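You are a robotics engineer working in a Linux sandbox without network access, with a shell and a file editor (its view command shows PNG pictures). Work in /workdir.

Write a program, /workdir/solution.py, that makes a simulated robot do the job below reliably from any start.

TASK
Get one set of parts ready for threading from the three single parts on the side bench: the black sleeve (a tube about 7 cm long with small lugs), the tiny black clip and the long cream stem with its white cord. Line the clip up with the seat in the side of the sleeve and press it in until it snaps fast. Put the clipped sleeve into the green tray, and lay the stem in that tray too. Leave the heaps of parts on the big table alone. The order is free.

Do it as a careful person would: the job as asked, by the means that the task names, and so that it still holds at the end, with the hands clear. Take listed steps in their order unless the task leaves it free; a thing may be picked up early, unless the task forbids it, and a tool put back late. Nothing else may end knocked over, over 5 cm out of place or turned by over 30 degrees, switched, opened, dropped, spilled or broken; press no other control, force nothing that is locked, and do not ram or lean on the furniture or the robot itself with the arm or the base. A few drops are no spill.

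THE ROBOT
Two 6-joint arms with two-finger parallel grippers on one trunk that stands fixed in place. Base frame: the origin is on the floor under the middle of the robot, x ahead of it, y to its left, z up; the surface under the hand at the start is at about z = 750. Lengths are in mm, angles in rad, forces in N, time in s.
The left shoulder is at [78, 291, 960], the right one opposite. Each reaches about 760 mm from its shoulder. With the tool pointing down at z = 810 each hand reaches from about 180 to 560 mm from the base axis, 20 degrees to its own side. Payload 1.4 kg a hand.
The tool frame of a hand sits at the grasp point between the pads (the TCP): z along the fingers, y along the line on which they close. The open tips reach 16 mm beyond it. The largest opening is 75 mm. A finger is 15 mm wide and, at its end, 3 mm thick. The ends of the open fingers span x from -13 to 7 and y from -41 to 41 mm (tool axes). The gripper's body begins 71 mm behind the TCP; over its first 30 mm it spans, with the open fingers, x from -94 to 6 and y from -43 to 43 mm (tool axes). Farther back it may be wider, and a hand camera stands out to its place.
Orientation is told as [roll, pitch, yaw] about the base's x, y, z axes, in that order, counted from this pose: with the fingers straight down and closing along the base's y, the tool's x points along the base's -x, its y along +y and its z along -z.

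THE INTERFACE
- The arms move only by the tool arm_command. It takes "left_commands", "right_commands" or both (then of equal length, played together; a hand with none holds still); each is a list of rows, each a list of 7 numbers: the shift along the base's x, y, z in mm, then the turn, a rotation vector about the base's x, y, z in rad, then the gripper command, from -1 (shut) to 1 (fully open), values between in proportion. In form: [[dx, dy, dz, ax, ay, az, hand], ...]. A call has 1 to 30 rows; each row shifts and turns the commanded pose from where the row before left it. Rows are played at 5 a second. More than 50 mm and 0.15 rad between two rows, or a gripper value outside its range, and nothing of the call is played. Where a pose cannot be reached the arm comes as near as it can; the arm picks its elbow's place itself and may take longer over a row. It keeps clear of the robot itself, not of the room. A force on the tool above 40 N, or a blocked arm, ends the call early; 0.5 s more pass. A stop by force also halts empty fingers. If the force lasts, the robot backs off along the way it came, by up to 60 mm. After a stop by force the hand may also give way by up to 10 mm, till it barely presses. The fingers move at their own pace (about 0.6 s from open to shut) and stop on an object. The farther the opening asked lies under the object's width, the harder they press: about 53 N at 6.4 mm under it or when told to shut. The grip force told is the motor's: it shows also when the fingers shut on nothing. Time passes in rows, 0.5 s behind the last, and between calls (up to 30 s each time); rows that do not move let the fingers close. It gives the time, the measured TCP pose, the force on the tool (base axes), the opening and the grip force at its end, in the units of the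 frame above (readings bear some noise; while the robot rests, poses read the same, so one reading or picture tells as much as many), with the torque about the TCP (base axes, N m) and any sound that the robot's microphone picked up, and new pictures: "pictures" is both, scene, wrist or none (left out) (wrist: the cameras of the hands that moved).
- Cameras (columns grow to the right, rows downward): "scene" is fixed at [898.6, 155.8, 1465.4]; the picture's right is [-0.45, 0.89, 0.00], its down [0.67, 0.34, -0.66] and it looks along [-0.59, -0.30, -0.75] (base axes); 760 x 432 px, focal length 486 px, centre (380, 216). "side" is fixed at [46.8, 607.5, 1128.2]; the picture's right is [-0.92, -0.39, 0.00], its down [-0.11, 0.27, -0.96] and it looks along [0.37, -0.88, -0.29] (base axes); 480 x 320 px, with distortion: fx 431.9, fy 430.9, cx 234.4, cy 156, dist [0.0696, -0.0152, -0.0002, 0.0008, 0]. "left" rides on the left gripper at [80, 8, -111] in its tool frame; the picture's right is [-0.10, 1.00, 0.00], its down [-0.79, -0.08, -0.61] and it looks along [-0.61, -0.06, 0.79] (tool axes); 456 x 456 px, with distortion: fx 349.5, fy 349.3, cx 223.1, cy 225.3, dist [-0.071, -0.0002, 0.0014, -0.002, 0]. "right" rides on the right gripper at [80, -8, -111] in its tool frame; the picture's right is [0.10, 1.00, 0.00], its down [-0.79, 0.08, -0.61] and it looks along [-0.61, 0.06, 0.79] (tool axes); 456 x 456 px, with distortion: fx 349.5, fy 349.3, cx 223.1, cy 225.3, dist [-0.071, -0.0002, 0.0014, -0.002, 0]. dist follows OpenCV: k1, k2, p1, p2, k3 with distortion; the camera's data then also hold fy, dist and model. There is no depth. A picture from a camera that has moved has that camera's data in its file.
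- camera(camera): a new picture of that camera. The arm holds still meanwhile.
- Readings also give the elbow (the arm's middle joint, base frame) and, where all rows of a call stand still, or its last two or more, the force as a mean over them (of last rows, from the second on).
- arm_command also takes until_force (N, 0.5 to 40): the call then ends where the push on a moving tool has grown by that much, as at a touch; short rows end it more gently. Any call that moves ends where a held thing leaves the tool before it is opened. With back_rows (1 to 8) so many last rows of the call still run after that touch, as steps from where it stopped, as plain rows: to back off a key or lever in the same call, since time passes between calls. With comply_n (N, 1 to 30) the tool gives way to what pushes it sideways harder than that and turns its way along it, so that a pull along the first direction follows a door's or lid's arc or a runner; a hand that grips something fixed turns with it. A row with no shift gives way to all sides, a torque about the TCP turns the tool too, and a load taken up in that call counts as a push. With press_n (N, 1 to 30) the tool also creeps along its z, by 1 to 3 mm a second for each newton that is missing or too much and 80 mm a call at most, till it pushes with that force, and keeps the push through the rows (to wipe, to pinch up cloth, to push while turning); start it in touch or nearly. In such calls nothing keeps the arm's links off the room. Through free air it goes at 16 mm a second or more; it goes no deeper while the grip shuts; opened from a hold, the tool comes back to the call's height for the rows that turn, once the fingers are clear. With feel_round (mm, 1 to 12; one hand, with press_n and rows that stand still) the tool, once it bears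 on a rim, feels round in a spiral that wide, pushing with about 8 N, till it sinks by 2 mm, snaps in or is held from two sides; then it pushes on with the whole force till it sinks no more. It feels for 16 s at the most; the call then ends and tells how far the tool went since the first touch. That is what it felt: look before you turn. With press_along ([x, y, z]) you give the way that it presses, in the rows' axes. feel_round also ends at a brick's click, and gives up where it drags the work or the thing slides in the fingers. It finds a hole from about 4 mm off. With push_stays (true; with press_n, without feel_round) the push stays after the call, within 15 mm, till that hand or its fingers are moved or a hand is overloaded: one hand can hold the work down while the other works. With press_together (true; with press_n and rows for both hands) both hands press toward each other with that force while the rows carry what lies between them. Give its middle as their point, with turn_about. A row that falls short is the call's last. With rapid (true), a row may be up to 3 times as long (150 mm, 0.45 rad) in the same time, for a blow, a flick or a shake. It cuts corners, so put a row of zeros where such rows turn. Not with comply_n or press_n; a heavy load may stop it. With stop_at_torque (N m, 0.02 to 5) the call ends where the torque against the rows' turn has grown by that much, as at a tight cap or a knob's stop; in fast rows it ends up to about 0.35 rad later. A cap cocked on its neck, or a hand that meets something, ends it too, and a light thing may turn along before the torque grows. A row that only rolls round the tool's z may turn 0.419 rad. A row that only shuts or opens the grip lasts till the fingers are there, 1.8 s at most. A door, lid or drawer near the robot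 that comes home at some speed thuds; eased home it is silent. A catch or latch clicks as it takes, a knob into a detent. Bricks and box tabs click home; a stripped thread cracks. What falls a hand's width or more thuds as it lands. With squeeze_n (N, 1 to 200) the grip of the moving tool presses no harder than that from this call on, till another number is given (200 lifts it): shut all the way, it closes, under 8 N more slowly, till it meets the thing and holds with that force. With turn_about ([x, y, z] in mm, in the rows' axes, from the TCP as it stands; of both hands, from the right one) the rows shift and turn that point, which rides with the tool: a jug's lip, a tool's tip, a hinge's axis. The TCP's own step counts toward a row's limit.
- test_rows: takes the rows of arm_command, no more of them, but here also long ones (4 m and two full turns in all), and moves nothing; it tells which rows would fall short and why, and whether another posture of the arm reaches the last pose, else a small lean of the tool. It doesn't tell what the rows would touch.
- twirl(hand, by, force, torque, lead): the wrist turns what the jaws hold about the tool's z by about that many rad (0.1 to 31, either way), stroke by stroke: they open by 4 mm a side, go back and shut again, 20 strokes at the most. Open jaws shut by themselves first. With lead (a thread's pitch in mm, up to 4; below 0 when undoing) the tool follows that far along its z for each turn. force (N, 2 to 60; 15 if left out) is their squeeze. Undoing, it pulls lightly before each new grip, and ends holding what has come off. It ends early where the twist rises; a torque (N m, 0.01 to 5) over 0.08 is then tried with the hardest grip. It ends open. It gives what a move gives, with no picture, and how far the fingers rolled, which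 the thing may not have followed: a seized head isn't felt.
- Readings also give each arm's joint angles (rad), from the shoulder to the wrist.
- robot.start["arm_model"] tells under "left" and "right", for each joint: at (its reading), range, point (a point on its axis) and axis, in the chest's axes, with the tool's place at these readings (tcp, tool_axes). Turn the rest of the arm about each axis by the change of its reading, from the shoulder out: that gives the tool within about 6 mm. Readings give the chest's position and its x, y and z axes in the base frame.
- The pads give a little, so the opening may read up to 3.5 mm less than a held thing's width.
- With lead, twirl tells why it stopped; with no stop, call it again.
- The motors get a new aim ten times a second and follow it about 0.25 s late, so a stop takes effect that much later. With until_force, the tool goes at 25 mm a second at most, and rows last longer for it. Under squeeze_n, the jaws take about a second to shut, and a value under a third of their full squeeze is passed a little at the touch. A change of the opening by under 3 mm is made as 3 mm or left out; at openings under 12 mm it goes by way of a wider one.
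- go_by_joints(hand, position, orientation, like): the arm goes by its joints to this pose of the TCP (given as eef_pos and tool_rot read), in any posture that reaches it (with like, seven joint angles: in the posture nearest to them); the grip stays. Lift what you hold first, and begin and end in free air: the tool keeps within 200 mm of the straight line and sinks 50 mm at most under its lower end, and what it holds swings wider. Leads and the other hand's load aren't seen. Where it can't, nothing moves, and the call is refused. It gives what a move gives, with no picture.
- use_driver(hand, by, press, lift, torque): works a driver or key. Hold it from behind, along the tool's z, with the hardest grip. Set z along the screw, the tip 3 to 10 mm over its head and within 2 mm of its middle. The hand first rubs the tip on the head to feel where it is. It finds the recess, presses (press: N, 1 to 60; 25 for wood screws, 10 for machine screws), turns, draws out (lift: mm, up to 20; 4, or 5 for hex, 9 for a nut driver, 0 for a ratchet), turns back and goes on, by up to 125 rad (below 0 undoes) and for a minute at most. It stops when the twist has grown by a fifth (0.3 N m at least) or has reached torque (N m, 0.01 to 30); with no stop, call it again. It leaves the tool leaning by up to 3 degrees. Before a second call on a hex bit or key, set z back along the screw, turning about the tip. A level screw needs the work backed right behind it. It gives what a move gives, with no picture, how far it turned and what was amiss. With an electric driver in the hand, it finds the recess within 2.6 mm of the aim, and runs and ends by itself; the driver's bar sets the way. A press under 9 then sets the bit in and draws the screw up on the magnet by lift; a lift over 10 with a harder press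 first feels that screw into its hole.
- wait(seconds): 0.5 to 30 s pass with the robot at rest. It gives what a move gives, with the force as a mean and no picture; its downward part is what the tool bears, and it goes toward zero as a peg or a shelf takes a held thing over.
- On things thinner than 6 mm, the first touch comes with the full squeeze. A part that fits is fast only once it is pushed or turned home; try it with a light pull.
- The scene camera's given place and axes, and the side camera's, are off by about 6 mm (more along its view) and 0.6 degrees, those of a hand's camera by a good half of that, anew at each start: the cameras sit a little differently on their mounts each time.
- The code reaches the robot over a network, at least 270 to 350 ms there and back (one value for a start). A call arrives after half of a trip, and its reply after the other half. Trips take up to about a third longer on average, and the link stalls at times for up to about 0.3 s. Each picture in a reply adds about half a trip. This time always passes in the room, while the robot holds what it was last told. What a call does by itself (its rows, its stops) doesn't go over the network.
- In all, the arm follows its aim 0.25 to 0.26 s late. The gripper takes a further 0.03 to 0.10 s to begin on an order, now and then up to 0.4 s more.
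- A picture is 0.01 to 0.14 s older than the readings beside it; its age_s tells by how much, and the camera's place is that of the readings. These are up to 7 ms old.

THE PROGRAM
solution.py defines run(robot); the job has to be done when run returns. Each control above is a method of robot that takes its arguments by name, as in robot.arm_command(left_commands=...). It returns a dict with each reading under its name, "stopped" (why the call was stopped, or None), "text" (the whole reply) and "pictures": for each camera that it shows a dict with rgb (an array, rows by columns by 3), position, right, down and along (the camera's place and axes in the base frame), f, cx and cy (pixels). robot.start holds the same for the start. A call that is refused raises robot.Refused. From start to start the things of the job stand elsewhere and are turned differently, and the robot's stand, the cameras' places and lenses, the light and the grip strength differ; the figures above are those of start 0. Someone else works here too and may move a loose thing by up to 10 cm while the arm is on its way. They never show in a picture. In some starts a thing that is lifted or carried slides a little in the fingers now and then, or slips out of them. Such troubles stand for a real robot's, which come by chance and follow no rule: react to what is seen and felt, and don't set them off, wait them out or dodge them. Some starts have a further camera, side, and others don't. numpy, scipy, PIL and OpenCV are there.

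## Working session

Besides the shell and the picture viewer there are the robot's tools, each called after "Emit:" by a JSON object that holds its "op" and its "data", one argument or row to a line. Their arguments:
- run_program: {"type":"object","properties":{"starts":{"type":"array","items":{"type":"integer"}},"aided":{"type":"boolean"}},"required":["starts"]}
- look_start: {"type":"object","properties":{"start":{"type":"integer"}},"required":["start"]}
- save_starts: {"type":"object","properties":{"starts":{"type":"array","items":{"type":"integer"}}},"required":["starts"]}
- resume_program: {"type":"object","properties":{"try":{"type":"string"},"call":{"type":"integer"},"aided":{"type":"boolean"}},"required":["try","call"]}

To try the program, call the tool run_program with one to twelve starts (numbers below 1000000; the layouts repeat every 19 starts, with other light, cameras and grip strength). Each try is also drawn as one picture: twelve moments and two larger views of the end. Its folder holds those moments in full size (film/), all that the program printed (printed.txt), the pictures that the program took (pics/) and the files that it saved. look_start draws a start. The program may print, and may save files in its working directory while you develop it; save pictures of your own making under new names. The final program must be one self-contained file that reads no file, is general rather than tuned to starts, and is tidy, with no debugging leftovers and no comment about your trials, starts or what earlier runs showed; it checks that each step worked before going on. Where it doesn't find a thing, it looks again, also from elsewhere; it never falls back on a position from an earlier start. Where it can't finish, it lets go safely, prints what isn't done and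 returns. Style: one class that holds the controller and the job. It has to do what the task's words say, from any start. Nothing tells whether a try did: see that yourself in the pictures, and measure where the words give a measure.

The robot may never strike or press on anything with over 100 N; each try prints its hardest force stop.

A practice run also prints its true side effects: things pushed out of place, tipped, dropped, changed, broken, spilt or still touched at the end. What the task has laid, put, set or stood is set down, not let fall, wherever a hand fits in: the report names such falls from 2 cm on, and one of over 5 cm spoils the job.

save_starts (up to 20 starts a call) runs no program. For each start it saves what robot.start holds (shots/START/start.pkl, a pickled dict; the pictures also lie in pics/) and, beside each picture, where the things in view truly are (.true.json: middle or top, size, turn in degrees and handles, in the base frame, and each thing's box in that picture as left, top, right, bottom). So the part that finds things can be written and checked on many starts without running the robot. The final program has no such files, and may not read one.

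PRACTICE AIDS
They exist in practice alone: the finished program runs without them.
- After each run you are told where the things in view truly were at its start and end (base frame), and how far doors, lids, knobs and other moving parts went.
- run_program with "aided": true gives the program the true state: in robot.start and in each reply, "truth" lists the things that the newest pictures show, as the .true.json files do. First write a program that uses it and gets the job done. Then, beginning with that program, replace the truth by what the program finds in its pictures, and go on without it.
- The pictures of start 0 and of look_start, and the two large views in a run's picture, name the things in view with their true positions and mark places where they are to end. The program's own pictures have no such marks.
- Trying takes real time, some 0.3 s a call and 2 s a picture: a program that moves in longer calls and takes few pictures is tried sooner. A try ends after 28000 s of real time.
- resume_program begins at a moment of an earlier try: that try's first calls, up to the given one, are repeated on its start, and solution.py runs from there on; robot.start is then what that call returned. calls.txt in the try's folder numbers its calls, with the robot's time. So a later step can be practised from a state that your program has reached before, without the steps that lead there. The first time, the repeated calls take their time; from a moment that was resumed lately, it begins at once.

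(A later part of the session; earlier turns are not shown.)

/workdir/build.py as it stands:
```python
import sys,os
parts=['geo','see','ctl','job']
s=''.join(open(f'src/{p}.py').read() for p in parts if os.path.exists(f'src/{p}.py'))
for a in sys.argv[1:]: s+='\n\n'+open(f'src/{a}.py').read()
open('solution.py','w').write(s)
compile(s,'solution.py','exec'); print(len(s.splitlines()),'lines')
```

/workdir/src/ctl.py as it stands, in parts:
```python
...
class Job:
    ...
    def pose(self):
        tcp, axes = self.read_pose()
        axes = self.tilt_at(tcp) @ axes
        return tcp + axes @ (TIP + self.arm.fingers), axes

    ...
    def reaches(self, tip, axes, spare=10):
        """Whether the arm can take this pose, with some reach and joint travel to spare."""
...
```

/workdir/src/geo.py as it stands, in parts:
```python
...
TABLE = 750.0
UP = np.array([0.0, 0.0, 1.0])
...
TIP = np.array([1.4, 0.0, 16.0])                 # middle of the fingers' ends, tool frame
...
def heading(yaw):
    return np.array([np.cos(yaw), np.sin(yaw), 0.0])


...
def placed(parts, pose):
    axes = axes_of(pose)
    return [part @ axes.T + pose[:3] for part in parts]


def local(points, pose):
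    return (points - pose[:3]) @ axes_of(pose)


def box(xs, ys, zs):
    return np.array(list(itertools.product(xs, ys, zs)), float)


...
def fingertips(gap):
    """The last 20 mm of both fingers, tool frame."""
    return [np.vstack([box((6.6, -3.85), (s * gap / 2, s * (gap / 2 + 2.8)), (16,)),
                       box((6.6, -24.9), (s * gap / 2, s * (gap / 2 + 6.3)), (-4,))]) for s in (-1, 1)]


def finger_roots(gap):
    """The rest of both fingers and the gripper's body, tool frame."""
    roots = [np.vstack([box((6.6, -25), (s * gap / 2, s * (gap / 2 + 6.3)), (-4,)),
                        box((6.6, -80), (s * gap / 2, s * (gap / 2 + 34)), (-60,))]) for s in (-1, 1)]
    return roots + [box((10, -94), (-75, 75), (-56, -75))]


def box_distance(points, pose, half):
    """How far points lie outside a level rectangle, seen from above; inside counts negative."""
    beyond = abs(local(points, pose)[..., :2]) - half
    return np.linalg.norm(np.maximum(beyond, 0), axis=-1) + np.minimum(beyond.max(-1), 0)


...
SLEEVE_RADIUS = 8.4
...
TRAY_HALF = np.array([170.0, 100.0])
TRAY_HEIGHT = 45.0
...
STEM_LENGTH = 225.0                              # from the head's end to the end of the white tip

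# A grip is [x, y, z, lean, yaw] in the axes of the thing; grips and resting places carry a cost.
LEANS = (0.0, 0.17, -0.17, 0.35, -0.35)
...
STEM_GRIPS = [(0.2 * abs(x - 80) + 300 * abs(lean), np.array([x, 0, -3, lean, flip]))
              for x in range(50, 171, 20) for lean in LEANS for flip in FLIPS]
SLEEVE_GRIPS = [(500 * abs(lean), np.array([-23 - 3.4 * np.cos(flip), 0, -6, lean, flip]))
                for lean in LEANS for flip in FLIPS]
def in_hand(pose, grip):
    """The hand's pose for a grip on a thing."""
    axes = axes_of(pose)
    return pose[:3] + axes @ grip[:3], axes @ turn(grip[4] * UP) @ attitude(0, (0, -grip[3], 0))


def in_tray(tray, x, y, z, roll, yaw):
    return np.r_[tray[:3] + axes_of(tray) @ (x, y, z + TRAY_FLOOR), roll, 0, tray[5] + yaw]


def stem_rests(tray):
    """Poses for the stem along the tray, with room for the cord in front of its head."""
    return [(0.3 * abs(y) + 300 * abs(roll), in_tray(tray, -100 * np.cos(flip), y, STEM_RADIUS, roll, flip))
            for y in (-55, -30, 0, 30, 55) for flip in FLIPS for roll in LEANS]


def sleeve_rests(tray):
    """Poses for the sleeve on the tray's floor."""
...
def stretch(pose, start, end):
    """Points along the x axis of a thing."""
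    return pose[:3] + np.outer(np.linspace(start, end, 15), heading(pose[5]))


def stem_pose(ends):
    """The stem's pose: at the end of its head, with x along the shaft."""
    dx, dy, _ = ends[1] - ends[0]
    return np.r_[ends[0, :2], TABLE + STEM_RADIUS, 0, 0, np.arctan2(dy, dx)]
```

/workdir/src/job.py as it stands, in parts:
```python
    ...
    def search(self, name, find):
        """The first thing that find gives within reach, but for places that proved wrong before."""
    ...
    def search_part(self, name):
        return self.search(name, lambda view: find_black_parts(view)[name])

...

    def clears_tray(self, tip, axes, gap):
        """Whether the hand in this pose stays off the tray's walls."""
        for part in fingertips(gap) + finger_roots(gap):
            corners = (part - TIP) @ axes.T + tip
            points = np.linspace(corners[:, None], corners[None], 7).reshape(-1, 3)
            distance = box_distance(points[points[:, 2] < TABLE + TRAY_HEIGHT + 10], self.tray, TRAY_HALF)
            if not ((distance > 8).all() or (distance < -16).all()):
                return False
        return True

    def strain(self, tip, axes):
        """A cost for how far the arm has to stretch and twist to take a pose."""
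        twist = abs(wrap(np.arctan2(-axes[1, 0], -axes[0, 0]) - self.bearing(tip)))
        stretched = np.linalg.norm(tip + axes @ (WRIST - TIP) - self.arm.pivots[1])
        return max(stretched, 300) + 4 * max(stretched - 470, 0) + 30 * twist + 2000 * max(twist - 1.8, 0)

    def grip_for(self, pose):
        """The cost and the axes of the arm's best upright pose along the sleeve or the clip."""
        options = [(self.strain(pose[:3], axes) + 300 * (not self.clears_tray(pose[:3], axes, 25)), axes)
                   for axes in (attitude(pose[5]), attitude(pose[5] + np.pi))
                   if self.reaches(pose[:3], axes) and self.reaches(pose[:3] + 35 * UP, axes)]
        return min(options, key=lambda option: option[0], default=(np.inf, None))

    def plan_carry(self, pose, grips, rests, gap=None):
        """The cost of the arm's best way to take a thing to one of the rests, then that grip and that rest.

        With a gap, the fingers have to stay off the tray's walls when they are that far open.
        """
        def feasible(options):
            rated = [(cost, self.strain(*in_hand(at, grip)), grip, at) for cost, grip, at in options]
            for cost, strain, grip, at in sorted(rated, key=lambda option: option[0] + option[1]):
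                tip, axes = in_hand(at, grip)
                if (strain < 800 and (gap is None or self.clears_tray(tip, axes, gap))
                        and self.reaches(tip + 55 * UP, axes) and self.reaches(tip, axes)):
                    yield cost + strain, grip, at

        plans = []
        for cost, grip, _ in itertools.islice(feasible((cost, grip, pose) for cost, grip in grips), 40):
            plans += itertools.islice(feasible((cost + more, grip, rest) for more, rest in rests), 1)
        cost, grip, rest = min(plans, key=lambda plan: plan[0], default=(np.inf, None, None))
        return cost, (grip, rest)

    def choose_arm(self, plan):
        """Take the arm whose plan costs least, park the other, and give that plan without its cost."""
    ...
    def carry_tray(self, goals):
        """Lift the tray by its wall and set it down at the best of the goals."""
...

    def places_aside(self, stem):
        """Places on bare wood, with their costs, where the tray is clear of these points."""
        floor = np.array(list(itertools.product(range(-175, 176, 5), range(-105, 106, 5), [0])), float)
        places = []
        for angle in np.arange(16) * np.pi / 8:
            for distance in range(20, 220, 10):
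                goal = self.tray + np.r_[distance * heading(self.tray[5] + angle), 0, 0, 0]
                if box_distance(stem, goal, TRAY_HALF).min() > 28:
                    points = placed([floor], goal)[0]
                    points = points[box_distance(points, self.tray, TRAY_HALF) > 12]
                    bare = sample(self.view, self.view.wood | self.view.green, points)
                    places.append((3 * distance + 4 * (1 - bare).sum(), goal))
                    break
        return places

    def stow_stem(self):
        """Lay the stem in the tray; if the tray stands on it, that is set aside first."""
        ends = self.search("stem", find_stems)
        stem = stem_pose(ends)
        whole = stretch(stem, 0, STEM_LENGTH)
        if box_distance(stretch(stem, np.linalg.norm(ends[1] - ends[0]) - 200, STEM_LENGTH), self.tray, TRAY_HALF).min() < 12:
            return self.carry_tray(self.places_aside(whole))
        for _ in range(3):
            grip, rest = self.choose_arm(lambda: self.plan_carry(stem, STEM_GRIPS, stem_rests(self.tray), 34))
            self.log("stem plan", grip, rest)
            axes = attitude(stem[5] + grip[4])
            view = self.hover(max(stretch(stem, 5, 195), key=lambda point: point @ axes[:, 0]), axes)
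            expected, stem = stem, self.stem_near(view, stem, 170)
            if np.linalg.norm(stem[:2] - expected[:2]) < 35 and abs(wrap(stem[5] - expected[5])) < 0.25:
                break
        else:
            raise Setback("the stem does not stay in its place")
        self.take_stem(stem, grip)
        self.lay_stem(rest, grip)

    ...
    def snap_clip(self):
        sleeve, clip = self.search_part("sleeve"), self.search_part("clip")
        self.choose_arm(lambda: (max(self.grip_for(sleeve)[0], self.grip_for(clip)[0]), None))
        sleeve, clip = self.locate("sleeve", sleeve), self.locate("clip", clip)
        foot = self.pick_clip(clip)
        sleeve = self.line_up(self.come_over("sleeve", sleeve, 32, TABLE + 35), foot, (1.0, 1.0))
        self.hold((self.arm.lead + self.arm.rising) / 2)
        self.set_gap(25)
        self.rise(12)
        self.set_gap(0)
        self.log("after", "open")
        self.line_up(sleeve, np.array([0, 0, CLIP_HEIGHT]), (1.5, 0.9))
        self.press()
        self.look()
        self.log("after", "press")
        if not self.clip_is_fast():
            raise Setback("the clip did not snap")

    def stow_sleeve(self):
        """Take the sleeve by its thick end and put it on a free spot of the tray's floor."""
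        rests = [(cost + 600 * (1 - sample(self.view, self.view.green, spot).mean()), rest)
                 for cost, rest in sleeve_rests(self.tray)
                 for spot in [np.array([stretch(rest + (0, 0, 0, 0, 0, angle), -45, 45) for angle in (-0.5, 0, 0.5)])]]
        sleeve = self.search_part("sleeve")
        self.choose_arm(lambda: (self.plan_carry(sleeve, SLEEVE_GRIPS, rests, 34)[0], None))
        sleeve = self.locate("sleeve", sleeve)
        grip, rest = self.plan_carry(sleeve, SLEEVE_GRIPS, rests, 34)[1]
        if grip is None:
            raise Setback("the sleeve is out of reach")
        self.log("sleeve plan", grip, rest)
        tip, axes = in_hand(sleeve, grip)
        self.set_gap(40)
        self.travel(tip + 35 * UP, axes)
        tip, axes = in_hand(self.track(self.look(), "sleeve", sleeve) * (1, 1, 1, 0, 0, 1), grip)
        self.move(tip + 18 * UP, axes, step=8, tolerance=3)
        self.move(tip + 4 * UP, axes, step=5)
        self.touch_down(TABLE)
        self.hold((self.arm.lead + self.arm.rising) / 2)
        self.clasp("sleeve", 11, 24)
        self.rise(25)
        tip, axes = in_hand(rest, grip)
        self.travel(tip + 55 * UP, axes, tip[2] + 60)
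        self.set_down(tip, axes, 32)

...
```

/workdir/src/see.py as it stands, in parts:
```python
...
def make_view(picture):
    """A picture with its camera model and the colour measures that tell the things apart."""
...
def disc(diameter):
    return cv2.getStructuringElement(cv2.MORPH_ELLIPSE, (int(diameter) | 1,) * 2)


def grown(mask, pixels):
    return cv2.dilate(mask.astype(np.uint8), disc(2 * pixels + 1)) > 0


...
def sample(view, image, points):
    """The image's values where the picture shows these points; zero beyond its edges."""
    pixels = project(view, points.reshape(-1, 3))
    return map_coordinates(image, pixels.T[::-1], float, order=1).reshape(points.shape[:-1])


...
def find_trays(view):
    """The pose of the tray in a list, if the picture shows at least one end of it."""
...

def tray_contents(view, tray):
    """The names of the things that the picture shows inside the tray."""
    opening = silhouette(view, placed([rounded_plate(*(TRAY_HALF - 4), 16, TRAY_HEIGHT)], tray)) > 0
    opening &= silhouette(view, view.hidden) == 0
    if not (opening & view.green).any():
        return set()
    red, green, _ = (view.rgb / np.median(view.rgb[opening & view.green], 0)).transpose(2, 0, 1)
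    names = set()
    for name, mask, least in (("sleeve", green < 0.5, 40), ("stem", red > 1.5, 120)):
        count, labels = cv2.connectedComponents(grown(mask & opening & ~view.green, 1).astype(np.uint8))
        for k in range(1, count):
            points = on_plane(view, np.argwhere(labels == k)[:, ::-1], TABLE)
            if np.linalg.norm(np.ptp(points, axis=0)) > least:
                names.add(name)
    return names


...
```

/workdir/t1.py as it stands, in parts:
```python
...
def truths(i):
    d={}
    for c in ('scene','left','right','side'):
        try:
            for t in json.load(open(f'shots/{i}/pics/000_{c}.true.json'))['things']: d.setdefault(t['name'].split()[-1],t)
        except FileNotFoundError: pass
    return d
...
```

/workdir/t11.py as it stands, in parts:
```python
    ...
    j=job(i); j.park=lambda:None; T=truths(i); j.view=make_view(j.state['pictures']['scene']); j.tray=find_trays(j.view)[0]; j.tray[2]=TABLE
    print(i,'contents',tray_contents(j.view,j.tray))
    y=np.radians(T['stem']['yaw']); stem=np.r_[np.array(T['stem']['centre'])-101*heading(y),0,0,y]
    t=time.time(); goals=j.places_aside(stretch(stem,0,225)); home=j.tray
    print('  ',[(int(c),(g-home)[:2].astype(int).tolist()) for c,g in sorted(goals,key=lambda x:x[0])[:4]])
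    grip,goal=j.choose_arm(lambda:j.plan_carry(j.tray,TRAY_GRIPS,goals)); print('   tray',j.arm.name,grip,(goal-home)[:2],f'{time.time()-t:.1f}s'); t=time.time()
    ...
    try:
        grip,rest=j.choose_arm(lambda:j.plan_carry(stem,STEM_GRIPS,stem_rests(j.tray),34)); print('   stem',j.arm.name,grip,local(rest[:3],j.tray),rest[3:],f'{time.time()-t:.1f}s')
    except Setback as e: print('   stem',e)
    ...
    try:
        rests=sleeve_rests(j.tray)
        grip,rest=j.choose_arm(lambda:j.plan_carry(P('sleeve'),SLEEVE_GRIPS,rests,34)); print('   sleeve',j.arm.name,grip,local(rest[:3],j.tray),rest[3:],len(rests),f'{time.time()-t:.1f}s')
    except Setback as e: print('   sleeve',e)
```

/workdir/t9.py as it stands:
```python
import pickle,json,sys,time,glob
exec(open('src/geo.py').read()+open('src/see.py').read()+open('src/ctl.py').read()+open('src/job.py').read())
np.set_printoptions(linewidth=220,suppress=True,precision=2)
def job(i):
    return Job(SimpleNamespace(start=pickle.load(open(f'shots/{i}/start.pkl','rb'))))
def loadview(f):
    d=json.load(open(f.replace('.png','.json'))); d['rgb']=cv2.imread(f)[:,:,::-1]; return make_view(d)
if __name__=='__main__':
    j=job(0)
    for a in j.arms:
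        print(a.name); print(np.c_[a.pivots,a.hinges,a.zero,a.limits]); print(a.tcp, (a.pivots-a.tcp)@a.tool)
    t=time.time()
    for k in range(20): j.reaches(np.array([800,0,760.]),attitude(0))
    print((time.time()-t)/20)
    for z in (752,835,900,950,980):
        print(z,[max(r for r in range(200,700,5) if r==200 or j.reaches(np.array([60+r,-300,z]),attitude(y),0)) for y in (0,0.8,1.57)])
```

View /workdir/v/a.png

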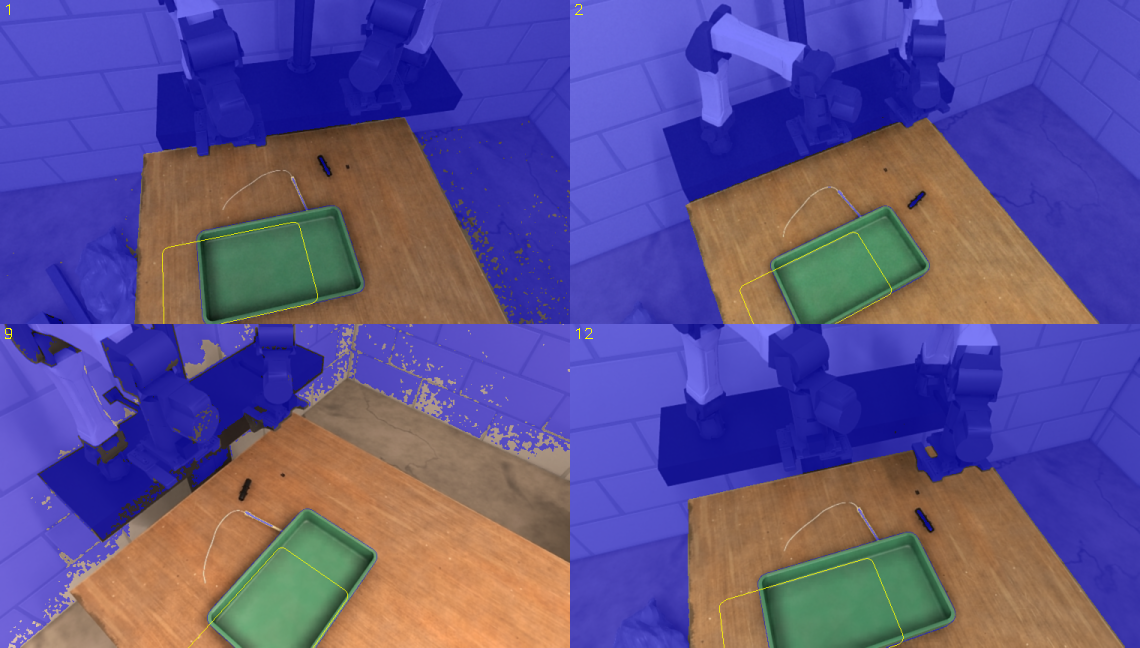

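```bash
cd /workdir && cat > t13.py <<'E'
from t9 import *
from t1 import truths
i=8; j=job(i); T=truths(i); j.view=make_view(j.state['pictures']['scene']); j.tray=find_trays(j.view)[0]; j.tray[2]=TABLE; print(j.tray)
j.arm=j.arms[0]
P=lambda n:np.r_[T[n]['centre'],0,0,np.radians(T[n]['yaw'])]
for c,g in SLEEVE_GRIPS:
    tip,ax=in_hand(P('sleeve'),g); print(g,int(j.strain(tip,ax)),j.clears_tray(tip,ax,34),j.reaches(tip,ax),j.reaches(tip+55*UP,ax))
for g in (SLEEVE_GRIPS[1][1],SLEEVE_GRIPS[7][1]):
  R=sorted(sleeve_rests(j.tray),key=lambda r:j.strain(*in_hand(r[1],g)))
  for c,r in R[:8]:
    tip,ax=in_hand(r,g); print(local(r[:3],j.tray),r[3:],int(j.strain(tip,ax)),j.clears_tray(tip,ax,34),j.reaches(tip,ax),j.reaches(tip+55*UP,ax))
E
python3 t13.py
```

```text
[578. -91. 750.   0.   0.   2.]
[-26.   0.  -6.   0.   0.] 2971 True False False
[-20.   0.  -6.   0.   3.] 403 True True True
[-26.   0.  -6.   0.   0.] 3015 True False False
[-20.   0.  -6.   0.   3.] 360 True True True
[-26.   0.  -6.  -0.   0.] 2953 True False False
[-20.   0.  -6.  -0.   3.] 444 True True True
[-26.   0.  -6.   0.   0.] 3061 True False False
[-20.   0.  -6.   0.   3.] 313 True True True
[-26.   0.  -6.  -0.   0.] 2953 True False False
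[-20.   0.  -6.  -0.   3.] 541 True True False
[104.  20.  11.] [-0.  0.  7.] 511 False True True
[78. 20. 11.] [-0.  0.  7.] 542 False True True
[104.  -0.  11.] [-0.  0.  7.] 543 False True True
[104.  20.  11.] [0. 0. 4.] 620 False True True
[78. -0. 11.] [-0.  0.  7.] 620 False True True
[52. 20. 11.] [-0.  0.  7.] 627 False True True
[104. -20.  11.] [-0.  0.  7.] 631 False True True
[78. 20. 11.] [0. 0. 4.] 673 False True False
[78. 60. 11.] [-0.  0.  2.] 483 False True True
[78. 40. 11.] [-0.  0.  2.] 499 False True True
[52. 60. 11.] [-0.  0.  2.] 499 False True True
[104.  20.  11.] [0. 0. 4.] 507 False True True
[130.  20.  11.] [0. 0. 3.] 540 False True True
[78. 20. 11.] [0. 0. 4.] 560 False True True
[78. 20. 11.] [-0.  0.  2.] 570 False True True
[104.  -0.  11.] [0. 0. 4.] 571 False True True
```

```bash
cd /workdir && python3 - <<'E'
g=open('src/geo.py').read()
g=g.replace('''def in_tray(tray, x, y, z, roll, yaw):''','''def clears_tray(tip, axes, tray):
    """Whether the hand in this pose stays off the tray's walls, with its fingers a little open."""
    for part in fingertips(30) + finger_roots(30):
        corners = (part - TIP) @ axes.T + tip
        points = np.linspace(corners[:, None], corners[None], 9).reshape(-1, 3)
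        distance = box_distance(points[points[:, 2] < TABLE + TRAY_HEIGHT + 8], tray, TRAY_HALF)
        if not ((distance > 10).all() or (distance < -18).all()):
            return False
    return True


def in_tray(tray, x, y, z, roll, yaw):''')
g=g.replace("for x in range(50, 171, 20) for lean","for x in range(50, 171, 15) for lean")
open('src/geo.py','w').write(g)

s=open('src/see.py').read()
s=s.replace('''def tray_contents(view, tray):''','''def clutter(view):
    """Where the picture shows something other than wood or the tray, the thin white cord included."""
    blue = view.rgb[..., 2]
    thin = cv2.morphologyEx(blue, cv2.MORPH_TOPHAT, disc(7)) > 0.17 * blue
    return grown((thin | ~view.wood) & ~grown(view.green, 3), 4)


def tray_contents(view, tray):''')
open('src/see.py','w').write(s)

j=open('src/job.py').read()
a=j.index("    def clears_tray("); b=j.index("    def strain(")
j=j[:a]+j[b:]
j=j.replace("self.clears_tray(pose[:3], axes, 25)","clears_tray(pose[:3], axes, self.tray)")
j=j.replace('''rests, gap=None):
        """The cost of the arm's best way to take a thing to one of the rests, then that grip and that rest.

        With a gap, the fingers have to stay off the tray's walls when they are that far open.
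        """''','''rests, tray=None):
        """The cost of the arm's best way to take a thing to one of the rests, then that grip and that rest.

        The hand has to stay off the walls of the tray, if its pose is given.
        """''')
j=j.replace("(gap is None or self.clears_tray(tip, axes, gap))","(tray is None or clears_tray(tip, axes, tray))")
j=j.replace("stem_rests(self.tray), 34)","stem_rests(self.tray), self.tray)").replace("rests, 34)","rests, self.tray)")
a=j.index("    def places_aside("); b=j.index("        for _ in range(3):\n            grip, rest = self.choose_arm")
j=j[:a]+'''    def places_aside(self, stem):
        """Places on bare wood, with their costs, where the tray frees the stem and can take it."""
        floor = np.array(list(itertools.product(range(-175, 176, 5), range(-105, 106, 5), [0])), float)
        taken, places = clutter(self.view) - UNSEEN, []
        for angle in np.arange(16) * np.pi / 8:
            for distance in range(20, 220, 10):
                goal = self.tray + np.r_[distance * heading(self.tray[5] + angle), 0, 0, 0]
                if box_distance(stretch(stem, 0, STEM_LENGTH), goal, TRAY_HALF).min() > 35:
                    points = placed([floor], goal)[0]
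                    points = points[box_distance(points, self.tray, TRAY_HALF) > 12]
                    places.append((3 * distance + 3 * (sample(self.view, taken, points) + UNSEEN).sum(), goal))
                    break
        return [(cost + min(self.plan_carry(stem, STEM_GRIPS, stem_rests(goal), goal)[0] for self.arm in self.arms) / 4,
                 goal) for cost, goal in sorted(places, key=lambda place: place[0])[:6]]

    def stow_stem(self):
        """Lay the stem in the tray; if the tray stands on it, that is set aside first."""
        stem = stem_pose(self.search("stem", find_stems))
        if box_distance(stretch(stem, -20, STEM_LENGTH), self.tray, TRAY_HALF).min() < 12:
            return self.carry_tray(self.places_aside(stem))
'''+j[b:]
a=j.index("    def stow_sleeve("); b=j.index("        self.choose_arm(lambda: (self.plan_carry(sleeve")
j=j[:a]+'''    def places_on_table(self, near):
        """Poses for the sleeve on bare wood between the arms, with costs that grow with the way to near."""
        taken, around = clutter(self.view) | self.view.green, box((-50, 0, 50), (-50, 0, 50), (0,))
        spots = [np.array([x, y, TABLE + SLEEVE_RADIUS]) for x in range(260, 421, 40) for y in range(-200, 201, 40)]
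        return [(2000 + 3 * np.linalg.norm(spot[:2] - near[:2]), np.r_[spot, 0, 0, yaw])
                for spot in spots if sample(self.view, ~taken, np.linspace(spot, spot + around, 12)).all()
                for yaw in np.arange(4) * np.pi / 2]

    def stow_sleeve(self):
        """Put the sleeve on a free spot of the tray's floor, or else nearer to it for the other arm."""
        rests = [(cost + 600 * (1 - sample(self.view, self.view.green, spot).mean()), rest)
                 for cost, rest in sleeve_rests(self.tray)
                 for spot in [np.array([stretch(rest + (0, 0, 0, 0, 0, angle), -45, 45) for angle in (-0.5, 0, 0.5)])]]
        self.carry_sleeve(self.search_part("sleeve"), rests + self.places_on_table(self.tray))

    def carry_sleeve(self, sleeve, rests):
        """Take the sleeve by its thick end and set it down at the best of the rests."""
'''+j[b:]
j=j.replace('''        self.choose_arm(lambda: (max(self.grip_for(sleeve)[0], self.grip_for(clip)[0]), None))
''','''        if all(np.isinf(self.grip_for(sleeve)[0] + self.grip_for(clip)[0]) for self.arm in self.arms):
            return self.carry_sleeve(sleeve, self.places_on_table(clip))
        self.choose_arm(lambda: (max(self.grip_for(sleeve)[0], self.grip_for(clip)[0]), None))
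''')
open('src/job.py','w').write(j)
g=open('src/geo.py').read()
g=g.replace("# A grip is","UNSEEN = 0.1                                     # chance that ground out of the picture is taken\n\n# A grip is").replace("tip\n\nUNSEEN","tip\nUNSEEN")
open('src/geo.py','w').write(g)
t=open('t11.py').read()
t=t.replace("places_aside(stretch(stem,0,225))","places_aside(stem)").replace("(j.tray),34)","(j.tray),j.tray)").replace("rests,34","rests,j.tray").replace("rests=sleeve_rests(j.tray)","rests=sleeve_rests(j.tray)+j.places_on_table(j.tray)").replace("(int(c),","(int(min(c,9999)),")
t=t.replace("print(i,'contents',tray_contents(j.view,j.tray))","print(i,tray_contents(j.view,j.tray),end='')")
open('t11.py','w').write(t)
E
python3 build.py dev x6 && (python3 t11.py 0 1 2 3 4 5 6 7 8 9 > v/o1.txt & python3 t11.py 10 11 12 13 14 15 16 17 18 > v/o2.txt; wait; cat v/o1.txt v/o2.txt | grep -v snap)
```

```text
1250 lines
0 set()   [(556, [2, -99]), (624, [44, -100]), (679, [-42, -112]), (9999, [129, 3])]
   tray right [ 0. 98. 24.  0.  0.] [   3. -100.] 1.7s
   stem right [50.  0. -3.  0.  0.] [-100.   30.    6.] [0. 0. 2.] 0.1s
   sleeve right [-26.   0.  -6.   0.   0.] [-78.  40.  11.] [0. 0. 2.] 1400 1.3s
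1 set()   [(613, [3, -89]), (685, [-38, -103]), (725, [41, -91]), (995, [87, -81])]
   tray right [ 0. 98. 24.  0.  0.] [  3. -90.] 2.2s
   stem right [50.  0. -3.  0.  0.] [-100.   30.    6.] [0. 0. 2.] 0.1s
   sleeve right [-26.   0.  -6.   0.   0.] [-104.   20.   11.] [0. 0. 6.] 1392 1.6s
2 set()   [(622, [2, -89]), (650, [-35, -93]), (676, [37, -81]), (894, [80, -75])]
   tray right [ 0. 98. 24.  0.  0.] [-35. -94.] 2.4s
   stem right [65.  0. -3.  0.  0.] [-100.   30.    6.] [0. 0. 2.] 0.1s
   sleeve left [-26.   0.  -6.   0.   0.] [104.  20.  11.] [-0.  0.  6.] 1388 0.7s
3 set()   [(548, [4, -99]), (560, [42, -90]), (573, [-37, -103]), (915, [88, -81])]
   tray right [ 0. 98. 24.  0.  0.] [ -38. -103.] 2.9s
   stem right [50.  0. -3.  0.  0.] [-100.   30.    6.] [0. 0. 2.] 0.2s
   sleeve left [-26.   0.  -6.   0.   0.] [78. 20. 11.] [0. 0. 6.] 1368 0.8s
4 set()   [(779, [1, -99]), (816, [39, -91]), (881, [-43, -111]), (9999, [86, -83])]
   tray right [ 0. 98. 24.  0.  0.] [   2. -100.] 2.1s
   stem right [50.  0. -3.  0.  0.] [-100.   30.    6.] [-0.  0.  2.] 0.2s
   sleeve left [-26.   0.  -6.   0.   0.] [104.  20.  11.] [-0.  0.  6.] 1372 0.8s
5 set()   [(489, [3, -89]), (547, [41, -90]), (590, [-38, -103]), (779, [80, -74])]
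   tray right [ 0. 98. 24.  0.  0.] [  3. -90.] 2.5s
   stem right [50.  0. -3.  0.  0.] [-100.   30.    6.] [0. 0. 2.] 0.1s
   sleeve left [-26.   0.  -6.   0.   0.] [104.  20.  11.] [-0.  0.  6.] 1400 0.6s
6 set()   [(632, [6, -109]), (640, [48, -98]), (673, [-39, -113]), (9999, [129, 7])]
   tray right [ 0. 98. 24.  0.  0.] [ -39. -113.] 3.0s
   stem right [50.  0. -3.  0.  0.] [100.  30.   6.] [0. 0. 5.] 0.1s
   sleeve right [-26.   0.  -6.   0.   0.] [-104.   20.   11.] [0. 0. 6.] 1372 1.1s
7 set()   [(843, [-61, 137]), (863, [-3, 139]), (9999, [109, 2]), (9999, [100, 44])]
   tray left [-168.    0.   24.    0.    5.] [-61. 137.] 1.0s
   stem left [170.   0.  -3.   0.   3.] [100.   0.   6.] [0. 0. 3.] 0.1s
   sleeve left [-26.   0.  -6.   0.   0.] [-104.   20.   11.] [0. 0. 5.] 1388 1.0s
8 set()   [(504, [2, -79]), (549, [36, -82]), (579, [-35, -93]), (9999, [72, -68])]
   tray right [-15.  98.  24.   0.   0.] [  2. -80.] 2.0s
   stem right [50.  0. -3.  0.  0.] [-100.   30.    6.] [-0.  0.  2.] 0.2s
   sleeve left [-20.   0.  -6.   0.   3.] [177. 193.   8.] [0. 0. 2.] 1380 0.7s
9 set()   [(793, [2, -99]), (843, [40, -91]), (911, [-42, -112]), (9999, [127, 57])]
   tray right [ 0. 98. 24.  0.  3.] [   3. -100.] 1.4s
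   stem right [50.  0. -3.  0.  0.] [100.  30.   6.] [0. 0. 5.] 0.1s
   sleeve right [-20.   0.  -6.   0.   3.] [-26.  40.  11.] [0. 0. 2.] 1436 1.2s
10 set()   [(747, [3, -99]), (804, [-42, -112]), (909, [45, -100]), (1134, [95, -88])]
   tray right [ 0. 98. 24.  0.  0.] [   3. -100.] 2.3s
   stem right [50.  0. -3.  0.  0.] [-100.   30.    6.] [0. 0. 2.] 0.1s
   sleeve right [-26.   0.  -6.   0.   0.] [-104.   20.   11.] [0. 0. 6.] 1404 1.8s
11 set()   [(707, [-57, 127]), (715, [-3, 129]), (904, [49, 130]), (9999, [91, 40])]
   tray left [-168.    0.   24.    0.    5.] [-57. 128.] 1.2s
   stem left [170.   0.  -3.   0.   3.] [100.  -0.   6.] [0. 0. 3.] 0.2s
   sleeve left [-26.   0.  -6.   0.   0.] [-104.   20.   11.] [0. 0. 5.] 1456 1.5s
12 set()   [(750, [2, -99]), (868, [-42, -112]), (903, [40, -91]), (9999, [109, 48])]
   tray right [-45.  98.  24.   0.   0.] [   3. -100.] 2.1s
   stem right [50.  0. -3.  0.  0.] [-100.   30.    6.] [-0.  0.  2.] 0.1s
   sleeve left [-26.   0.  -6.   0.   0.] [104.  20.  11.] [-0.  0.  6.] 1372 0.7s
13 set()   [(789, [45, -100]), (803, [3, -109]), (948, [-45, -121]), (9999, [139, 4])]
   tray right [ 0. 98. 24.  0.  0.] [   4. -110.] 3.2s
   stem right [50.  0. -3.  0.  0.] [-100.   30.    6.] [0. 0. 2.] 0.1s
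   sleeve right [-20.   0.  -6.   0.   3.] [-104.   20.   11.] [0. 0. 3.] 1384 0.8s
14 set()   [(820, [4, -109]), (886, [46, -99]), (906, [-41, -112]), (9999, [119, 4])]
   tray right [ 0. 98. 24.  0.  0.] [   4. -110.] 3.1s
   stem right [50.  0. -3.  0.  0.] [-100.   30.    6.] [0. 0. 2.] 0.3s
   sleeve right [-20.   0.  -6.   0.   3.] [-104.   20.   11.] [0. 0. 3.] 1388 1.3s
15 set()   [(765, [2, -109]), (779, [44, -100]), (836, [-47, -121]), (997, [93, -90])]
   tray right [ 0. 98. 24.  0.  0.] [   2. -110.] 2.3s
   stem right [50.  0. -3.  0.  0.] [-100.   30.    6.] [0. 0. 2.] 0.1s
   sleeve left [-26.   0.  -6.  -0.   0.] [161. 222.   8.] [0. 0. 0.] 1376 0.3s
16 set()   [(840, [-53, 118]), (879, [-3, 119]), (9999, [82, 36]), (9999, [89, 2])]
   tray left [-168.    0.   24.    0.    5.] [-53. 119.] 0.9s
   stem left [170.   0.  -3.   0.   3.] [100.   0.   6.] [0. 0. 3.] 0.1s
   sleeve left [-26.   0.  -6.   0.   0.] [-78.  40.  11.] [0. 0. 0.] 1360 0.8s
17 set()   [(688, [-3, 129]), (700, [-56, 128]), (875, [-130, 124]), (9999, [100, 44])]
   tray left [-168.    0.   24.    0.    5.] [-57. 128.] 1.0s
   stem left [170.   0.  -3.   0.   3.] [100.   0.   6.] [0. 0. 3.] 0.1s
   sleeve left [-26.   0.  -6.   0.   0.] [-104.   20.   11.] [0. 0. 1.] 1364 1.5s
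18 set()   [(584, [3, -109]), (609, [45, -100]), (677, [-42, -112]), (9999, [119, 4])]
   tray right [ 0. 98. 24.  0.  0.] [   4. -110.] 3.1s
   stem right [50.  0. -3.  0.  0.] [-100.   30.    6.] [0. 0. 2.] 0.3s
   sleeve right [-20.   0.  -6.   0.   3.] [-104.   20.   11.] [0. 0. 3.] 1384 0.8s
```

Emit:
{"op": "run_program", "data": {
  "starts": [0,7,8],
  "aided": true
}}

```text
start 0: the program ran to its end; ended at 314 s after 192 calls; force stops 0; side effects: none; picture: runs/033_start0/film.png
truly, at the start (base frame, mm): spare black sleeve middle [294.0, -32.0, 758.0], turned -39.0 degrees; green tray middle [575.0, -173.0, 776.0], turned 2.0 degrees; spare stem middle [439.0, -74.0, 754.0], turned 10.0 degrees; loose clip middle [330.0, 70.0, 752.0], turned 180.0 degrees; stem's tied cord middle [339.0, -191.0, 752.0]
truly, at the end (base frame, mm): spare black sleeve middle [531.0, -247.0, 762.0], turned 91.0 degrees; green tray middle [577.0, -170.0, 772.0], turned 2.0 degrees; spare stem middle [506.0, -174.0, 758.0], turned 83.0 degrees; stem's tied cord middle [480.0, -344.0, 766.0]; loose clip middle [531.0, -245.0, 771.0], turned -86.0 degrees; white tip middle [523.0, -61.0, 757.0], turned to 11.6 degrees (shut 0.0, open 90.0)
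truly, parts that move: white tip turns from 0 (shut) to 90 (open) degrees: -1.2 at the start, -72 to 11.6 on the way, 11.6 at the end
h clip [323.7  70.7 752.5   0.    0.   -3.1]
[90] l hand [[-0.61  0.26  4.78] [-0.92 -0.28  5.25] [-1.44 -0.25  5.13]] [-0.49 -0.86  5.05] [-1.37  0.13 -4.4 ] 0.95
[92] l recognise sleeve [301.4 -32.9 762.1] [  0.5   0.  320. ] 2.01
[94] l recognise clip [337.6  68.1 752.5] [  0.    0.  175.2] 2.13
[98] l recognise clip [334.9  71.4 752.5] [  0.    0.  177.7] 2.24
[105] l table 755.00
[108] l track clip [330.3  70.  757.5] [  0.    0.  170.7] 1.17
[108] l pick [-4.3  1.1 -0.8] [ 0.4  0.5 -6.9]
[111] l track clip [330.6  71.1 757.5] [  0.    0.  176.6] 1.08
[111] l pick [-0.8 -1.1 -1.8] [ 0.2  0.4 -1.2]
[114] l pick [-1.   0.6  0.6] [ 0.3  0.5 -2.3]
[116] l clasp clip 6.3 [330.6  71.5 756.8]
[118] l in hand -6.30 4.80 1.80 6.3 | true [-39.  102.2  19. ] dy217 t1,0 S294,-32
[121] l recognise sleeve [299.1 -34.1 763.1] [ -0.5   0.  319.6] 1.96
[124] l seat False [-0.   1.5  9.6] 9.56 [-0.   0.2  0. ] 1.40 1.00 | true [ 3.7  1.7 18. ] dy179 t0,0 S294,-32
[127] l seat False [ 0.2 -0.5  5. ] 4.99 [ 0.3  0.4 -0.1] 1.20 1.00 | true [ 4.2 -0.4 13. ] dy179 t0,0 S294,-32
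[130] l seat True [ 1.8 -1.4  0.4] 2.70 [ 0.   0.3 -0. ] 2.80 1.00 | true [ 4.8 -1.2 11. ] dy179 t0,0 S294,-32
[133] l seat True [-0.6 -0.4  0.4] 2.00 [ 0.1  0.4 -5.6] 3.90 1.00 | true [ 2.8  0.  10. ] dy185 t0,0 S294,-32
[137] l after open | true [ 2.1 -0.7 10. ] dy184 t0,0 S295,-32
[140] l seat False [ 5.1 -0.1 21.8] 21.80 [1.4 1.5 0. ] 2.20 1.00 | true [ 2.1 -0.7 10. ] dy184 t0,0 S295,-32
[143] l seat False [1.1 0.2 5.1] 5.09 [ 0.1  0.1 -0. ] 1.00 1.00 | true [ 2.1 -0.7 10. ] dy184 t0,0 S295,-32
[146] l seat True [-0.1 -0.7  0.4] 1.85 [0.1 0.1 0. ] 3.60 1.00 | true [ 2.1 -0.7 10. ] dy184 t0,0 S295,-32
[147] l push 6 [ 0.4  0.3 -0.9] [-0.6  0.6  9. ]
[148] l push 9 [-0.   0.1 -1.4] [-2.1  2.3 10.7]
  [149] heard: snap
[149] l push 12 [ 0.4  1.1 -2.8] [-1.7  2.5 14.5]
[152] l after press | true [2.8 0.  9. ] dy183 t0,0 S294,-32
[155] r search tray [ 571.4 -167.4  753.2    0.     0.     1.6]
[155] r left the sleeve is not in the tray
[156] r search sleeve [287.1 -30.8 758.4   0.    0.    2.4]
[164] r hand [[-0.68 -2.01  1.47] [-1.23 -2.02  0.26] [-0.88 -1.37  0.3 ]] [ 0.1  -1.31  3.16] [-0.52  0.23 -0.03] 0.91
[166] r recognise sleeve [296.2 -37.6 753.1] [  0.4   0.  315.6] 2.08
[166] r sleeve plan [-26.4   0.   -6.    0.    0. ] [ 533.2 -246.3  760.9    0.     0.     1.6]
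[177] r clasp sleeve 18.3 [278.9 -18.6 747.9]
[192] r search tray [ 571.6 -167.5  753.1    0.     0.     1.6]
[192] r left
Done.

start 7: the program ran to its end; ended at 347 s after 219 calls; force stops 0; side effects: none; picture: runs/033_start7/film.png
truly, at the start (base frame, mm): spare black sleeve middle [367.0, -20.0, 758.0], turned -142.0 degrees; green tray middle [623.0, 125.0, 776.0], turned 92.0 degrees; spare stem middle [524.0, -11.0, 754.0], turned 100.0 degrees; loose clip middle [380.0, -120.0, 752.0], turned -90.0 degrees; stem's tied cord middle [641.0, -111.0, 752.0]
truly, at the end (base frame, mm): spare black sleeve middle [531.0, 137.0, 766.0], turned -90.0 degrees; green tray middle [627.0, 127.0, 772.0], turned 91.0 degrees; spare stem middle [619.0, 118.0, 759.0], turned -179.0 degrees; loose clip middle [531.0, 136.0, 775.0], turned -91.0 degrees
truly, parts that move: white tip turns from 0 (shut) to 90 (open) degrees: -1.2 at the start, -68.4 to -0.8 on the way, -1.2 at the end
 False [-2.3 -3.9  9.8] 9.80 [-0.3 -0.   0.4] 1.10 -1.00 | true [-3.1 -3.9 17. ] dy0 t0,0 S367,-20
[131] r seat False [ 0.1 -1.6  6.3] 6.33 [-0.2 -0.   0.4] 1.40 -1.00 | true [ 0.2 -1.4 14. ] dy-1 t0,0 S367,-20
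[134] r seat False [-0.9  0.2  4.9] 4.85 [-0.3 -0.   0.3] 1.50 -1.00 | true [-1.4 -0.2 13. ] dy0 t0,0 S367,-20
[137] r seat True [1.  0.3 0.4] 2.10 [ 0.  -0.4  0.7] 3.70 -1.00 | true [ 1.4  0.1 10. ] dy-2 t0,0 S366,-20
[140] r seat True [-5.1  0.1  0.4] 2.67 [-0.5 -0.1  1. ] 3.50 -1.00 | true [-3.6  0.3 10. ] dy-2 t0,0 S365,-21
[143] r seat True [-1.9 -0.   0.4] 2.36 [-0.3 -0.2  0.6] 3.30 -1.00 | true [ 0.  0. 10.] dy-1 t0,0 S365,-21
[146] r seat True [ 1.2 -0.3  0.4] 2.04 [-0.5 -0.1  0.2] 3.60 -1.00 | true [ 2.2 -0.5 10. ] dy-1 t0,0 S366,-20
[149] r seat True [ 1.5 -0.1  0.4] 2.34 [-0.2 -0.3  0.4] 3.50 -1.00 | true [ 2.2 -0.5 10. ] dy-2 t0,0 S365,-21
[152] r seat True [-2.6 -0.4  0.4] 2.51 [-0.5 -0.1  0.7] 4.30 -1.00 | true [-1.4 -0.1 10. ] dy-2 t0,0 S365,-21
[155] r seat True [ 0.9 -0.3  0.4] 2.36 [-0.4 -0.   0.4] 4.20 -1.00 | true [ 2.2 -0.4 10. ] dy-1 t0,0 S366,-21
[159] r after open | true [ 2.2 -0.4 10. ] dy-1 t0,0 S366,-21
[162] r seat False [-7.8 -2.8 23.3] 23.26 [-1.9  1.7  0.6] 1.20 -1.00 | true [ 2.2 -0.4 10. ] dy-1 t0,0 S366,-21
[165] r seat False [2.3 0.9 4.8] 4.78 [ 0.1 -0.3  0.6] 0.20 -1.00 | true [ 2.2 -0.4 10. ] dy-1 t0,0 S366,-21
[168] r seat False [-1.5  0.   4.8] 4.85 [-0.3  0.   0.9] 0.50 -1.00 | true [ 2.2 -0.4 10. ] dy-1 t0,0 S366,-21
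[171] r seat True [-2.  -0.   0.4] 2.76 [-0.1 -0.1  0.7] 2.30 -1.00 | true [ 2.2 -0.4 10. ] dy-1 t0,0 S366,-21
[174] r seat True [-0.1 -0.5  0.4] 2.64 [-0.3  0.   0.7] 3.40 -1.00 | true [ 2.2 -0.5 10. ] dy-2 t0,0 S366,-21
[175] r push 6 [-0.1 -0.3 -1.1] [0.5 0.2 9.5]
[176] r push 9 [-0.3 -0.3 -1.6] [-0.7  0.4 11.1]
  [177] heard: snap
[177] r push 12 [-0.3 -0.4 -3.1] [ 0.3  1.7 14. ]
[180] r after press | true [2. 1. 9.] dy-1 t0,0 S366,-21
[183] r search tray [625.1 117.4 750.9   0.    0.    0. ]
[183] r left the sleeve is not in the tray
[184] r search sleeve [367.9 -30.6 758.4   0.    0.   -2.5]
[191] l hand [[ 0.4   0.15  0.07] [ 0.15  0.18  0.16] [ 0.7   0.92 -2.22]] [ 0.01  2.46 -0.48] [-0.31  0.39 -0.93] 0.94
[193] l recognise sleeve [360.1 -27.8 765.9] [  -0.1    0.  -142.2] 2.05
[193] l sleeve plan [-26.4   0.   -6.    0.    0. ] [520.7 135.2 760.9   0.2   0.    4.7]
[206] l clasp sleeve 18.4 [385.1 -17.1 761.8]
[219] r search tray [622.8 117.1 750.5   0.    0.    0. ]
[219] r left
Done.

start 8: the program ran to its end; ended at 328 s after 218 calls; force stops 0; side effects: none; picture: runs/033_start8/film.png
truly, at the start (base frame, mm): spare black sleeve middle [400.0, 204.0, 758.0], turned 168.0 degrees; green tray middle [575.0, -73.0, 776.0], turned 2.0 degrees; spare stem middle [439.0, 26.0, 754.0], turned 10.0 degrees; loose clip middle [330.0, 170.0, 752.0], turned 180.0 degrees; stem's tied cord middle [339.0, -91.0, 752.0]
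truly, at the end (base frame, mm): spare black sleeve middle [421.0, -33.0, 758.0], turned -180.0 degrees; green tray middle [580.0, -81.0, 772.0], turned 1.0 degrees; spare stem middle [577.0, -90.0, 758.0], turned 100.0 degrees; loose clip middle [419.0, -33.0, 767.0], turned 180.0 degrees; stem's tied cord middle [531.0, -204.0, 756.0]
truly, parts that move: white tip turns from 0 (shut) to 90 (open) degrees: -1.2 at the start, -72.5 to -0.4 on the way, -14.9 at the end
2.8 11.1] 11.12 [0.4 0.  0.1] 1.60 -1.00 | true [-4.5 -3.  18. ] dy0 t1,0 S400,204
[139] l seat False [-0.5 -0.4  6.1] 6.12 [0.4 0.2 0.3] 1.50 -1.00 | true [ 0.  0. 14.] dy0 t1,0 S400,204
[142] l seat True [-3.1 -0.5  0.4] 3.11 [0.4 0.2 0.2] 5.20 -1.00 | true [-1.  -0.2 11. ] dy0 t1,0 S400,204
[145] l seat True [0.5 0.7 0.4] 3.42 [0.4 0.1 0.4] 4.40 -1.00 | true [ 2.   0.4 11. ] dy-1 t1,0 S400,205
[149] l after open | true [ 2.9  0.6 10. ] dy-1 t0,0 S400,205
[152] l seat False [-7.5 -0.3 21.5] 21.52 [0.9 1.8 0.4] 1.50 -1.00 | true [ 2.9  0.6 10. ] dy-1 t0,0 S400,205
[155] l seat False [ 0.6 -0.8  5.5] 5.48 [ 0.3 -0.4 -0.1] 1.50 -1.00 | true [ 2.9  0.6 10. ] dy-1 t0,0 S400,205
[158] l seat True [-1.4  0.2  0.4] 2.65 [ 0.3 -0.3 -0.3] 4.30 -1.00 | true [ 2.9  0.6 10. ] dy-1 t0,0 S400,205
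[159] l push 6 [-0.1 -0.6 -0.9] [ 1.4  0.2 10.9]
[160] l push 9 [-0.  -0.3 -1.3] [ 0.1  0.9 13.1]
  [161] heard: snap
[161] l push 12 [ 0.3 -0.2 -2.4] [-1.7  1.2 15.2]
[164] l after press | true [ 2.2 -0.6  9. ] dy-1 t0,0 S400,204
[167] r search tray [581.9 -93.9 751.8   0.    0.    1.6]
[167] r left the sleeve is not in the tray
[168] r search sleeve [402.1 196.8 758.4   0.    0.    2.9]
[171] l recognise sleeve [399.4 202.8 760.3] [  0.    0.  168.2] 1.97
[171] l sleeve plan [-19.6   0.   -6.    0.3   3.1] [420.  -40.  758.4   0.    0.    3.1]
[183] l clasp sleeve 18.1 [419.9 200.9 755.4]
[197] r search tray [581.9 -94.  751.9   0.    0.    1.6]
[197] r left the sleeve is not in the tray
[198] r search sleeve [423.2 -41.  758.4   0.    0.    3.1]
Setback: neither arm can reach.
[202] r search tray [581.9 -93.2 752.3   0.    0.    1.6]
[202] r left the sleeve is not in the tray
[203] r search sleeve [423.4 -40.8 758.4   0.    0.    3.1]
Setback: neither arm can reach.
[206] r search tray [581.9 -93.7 752.    0.    0.    1.6]
[206] r left the sleeve is not in the tray
[207] r search sleeve [423.1 -40.9 758.4   0.    0.    3.1]
Setback: neither arm can reach.
[210] r search tray [581.9 -93.9 751.9   0.    0.    1.6]
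[210] r left the sleeve is not in the tray
[211] r search sleeve [423.2 -40.9 758.4   0.    0.    3.1]
Setback: neither arm can reach.
[214] r search tray [581.9 -93.2 752.2   0.    0.    1.6]
[214] r left the sleeve is not in the tray
[215] r search sleeve [423.  -40.9 758.4   0.    0.    3.1]
Setback: neither arm can reach.
[218] r search tray [581.8 -93.3 752.2   0.    0.    1.6]
[218] r left the sleeve is not in the tray
Not done: the sleeve is not in the tray.
```

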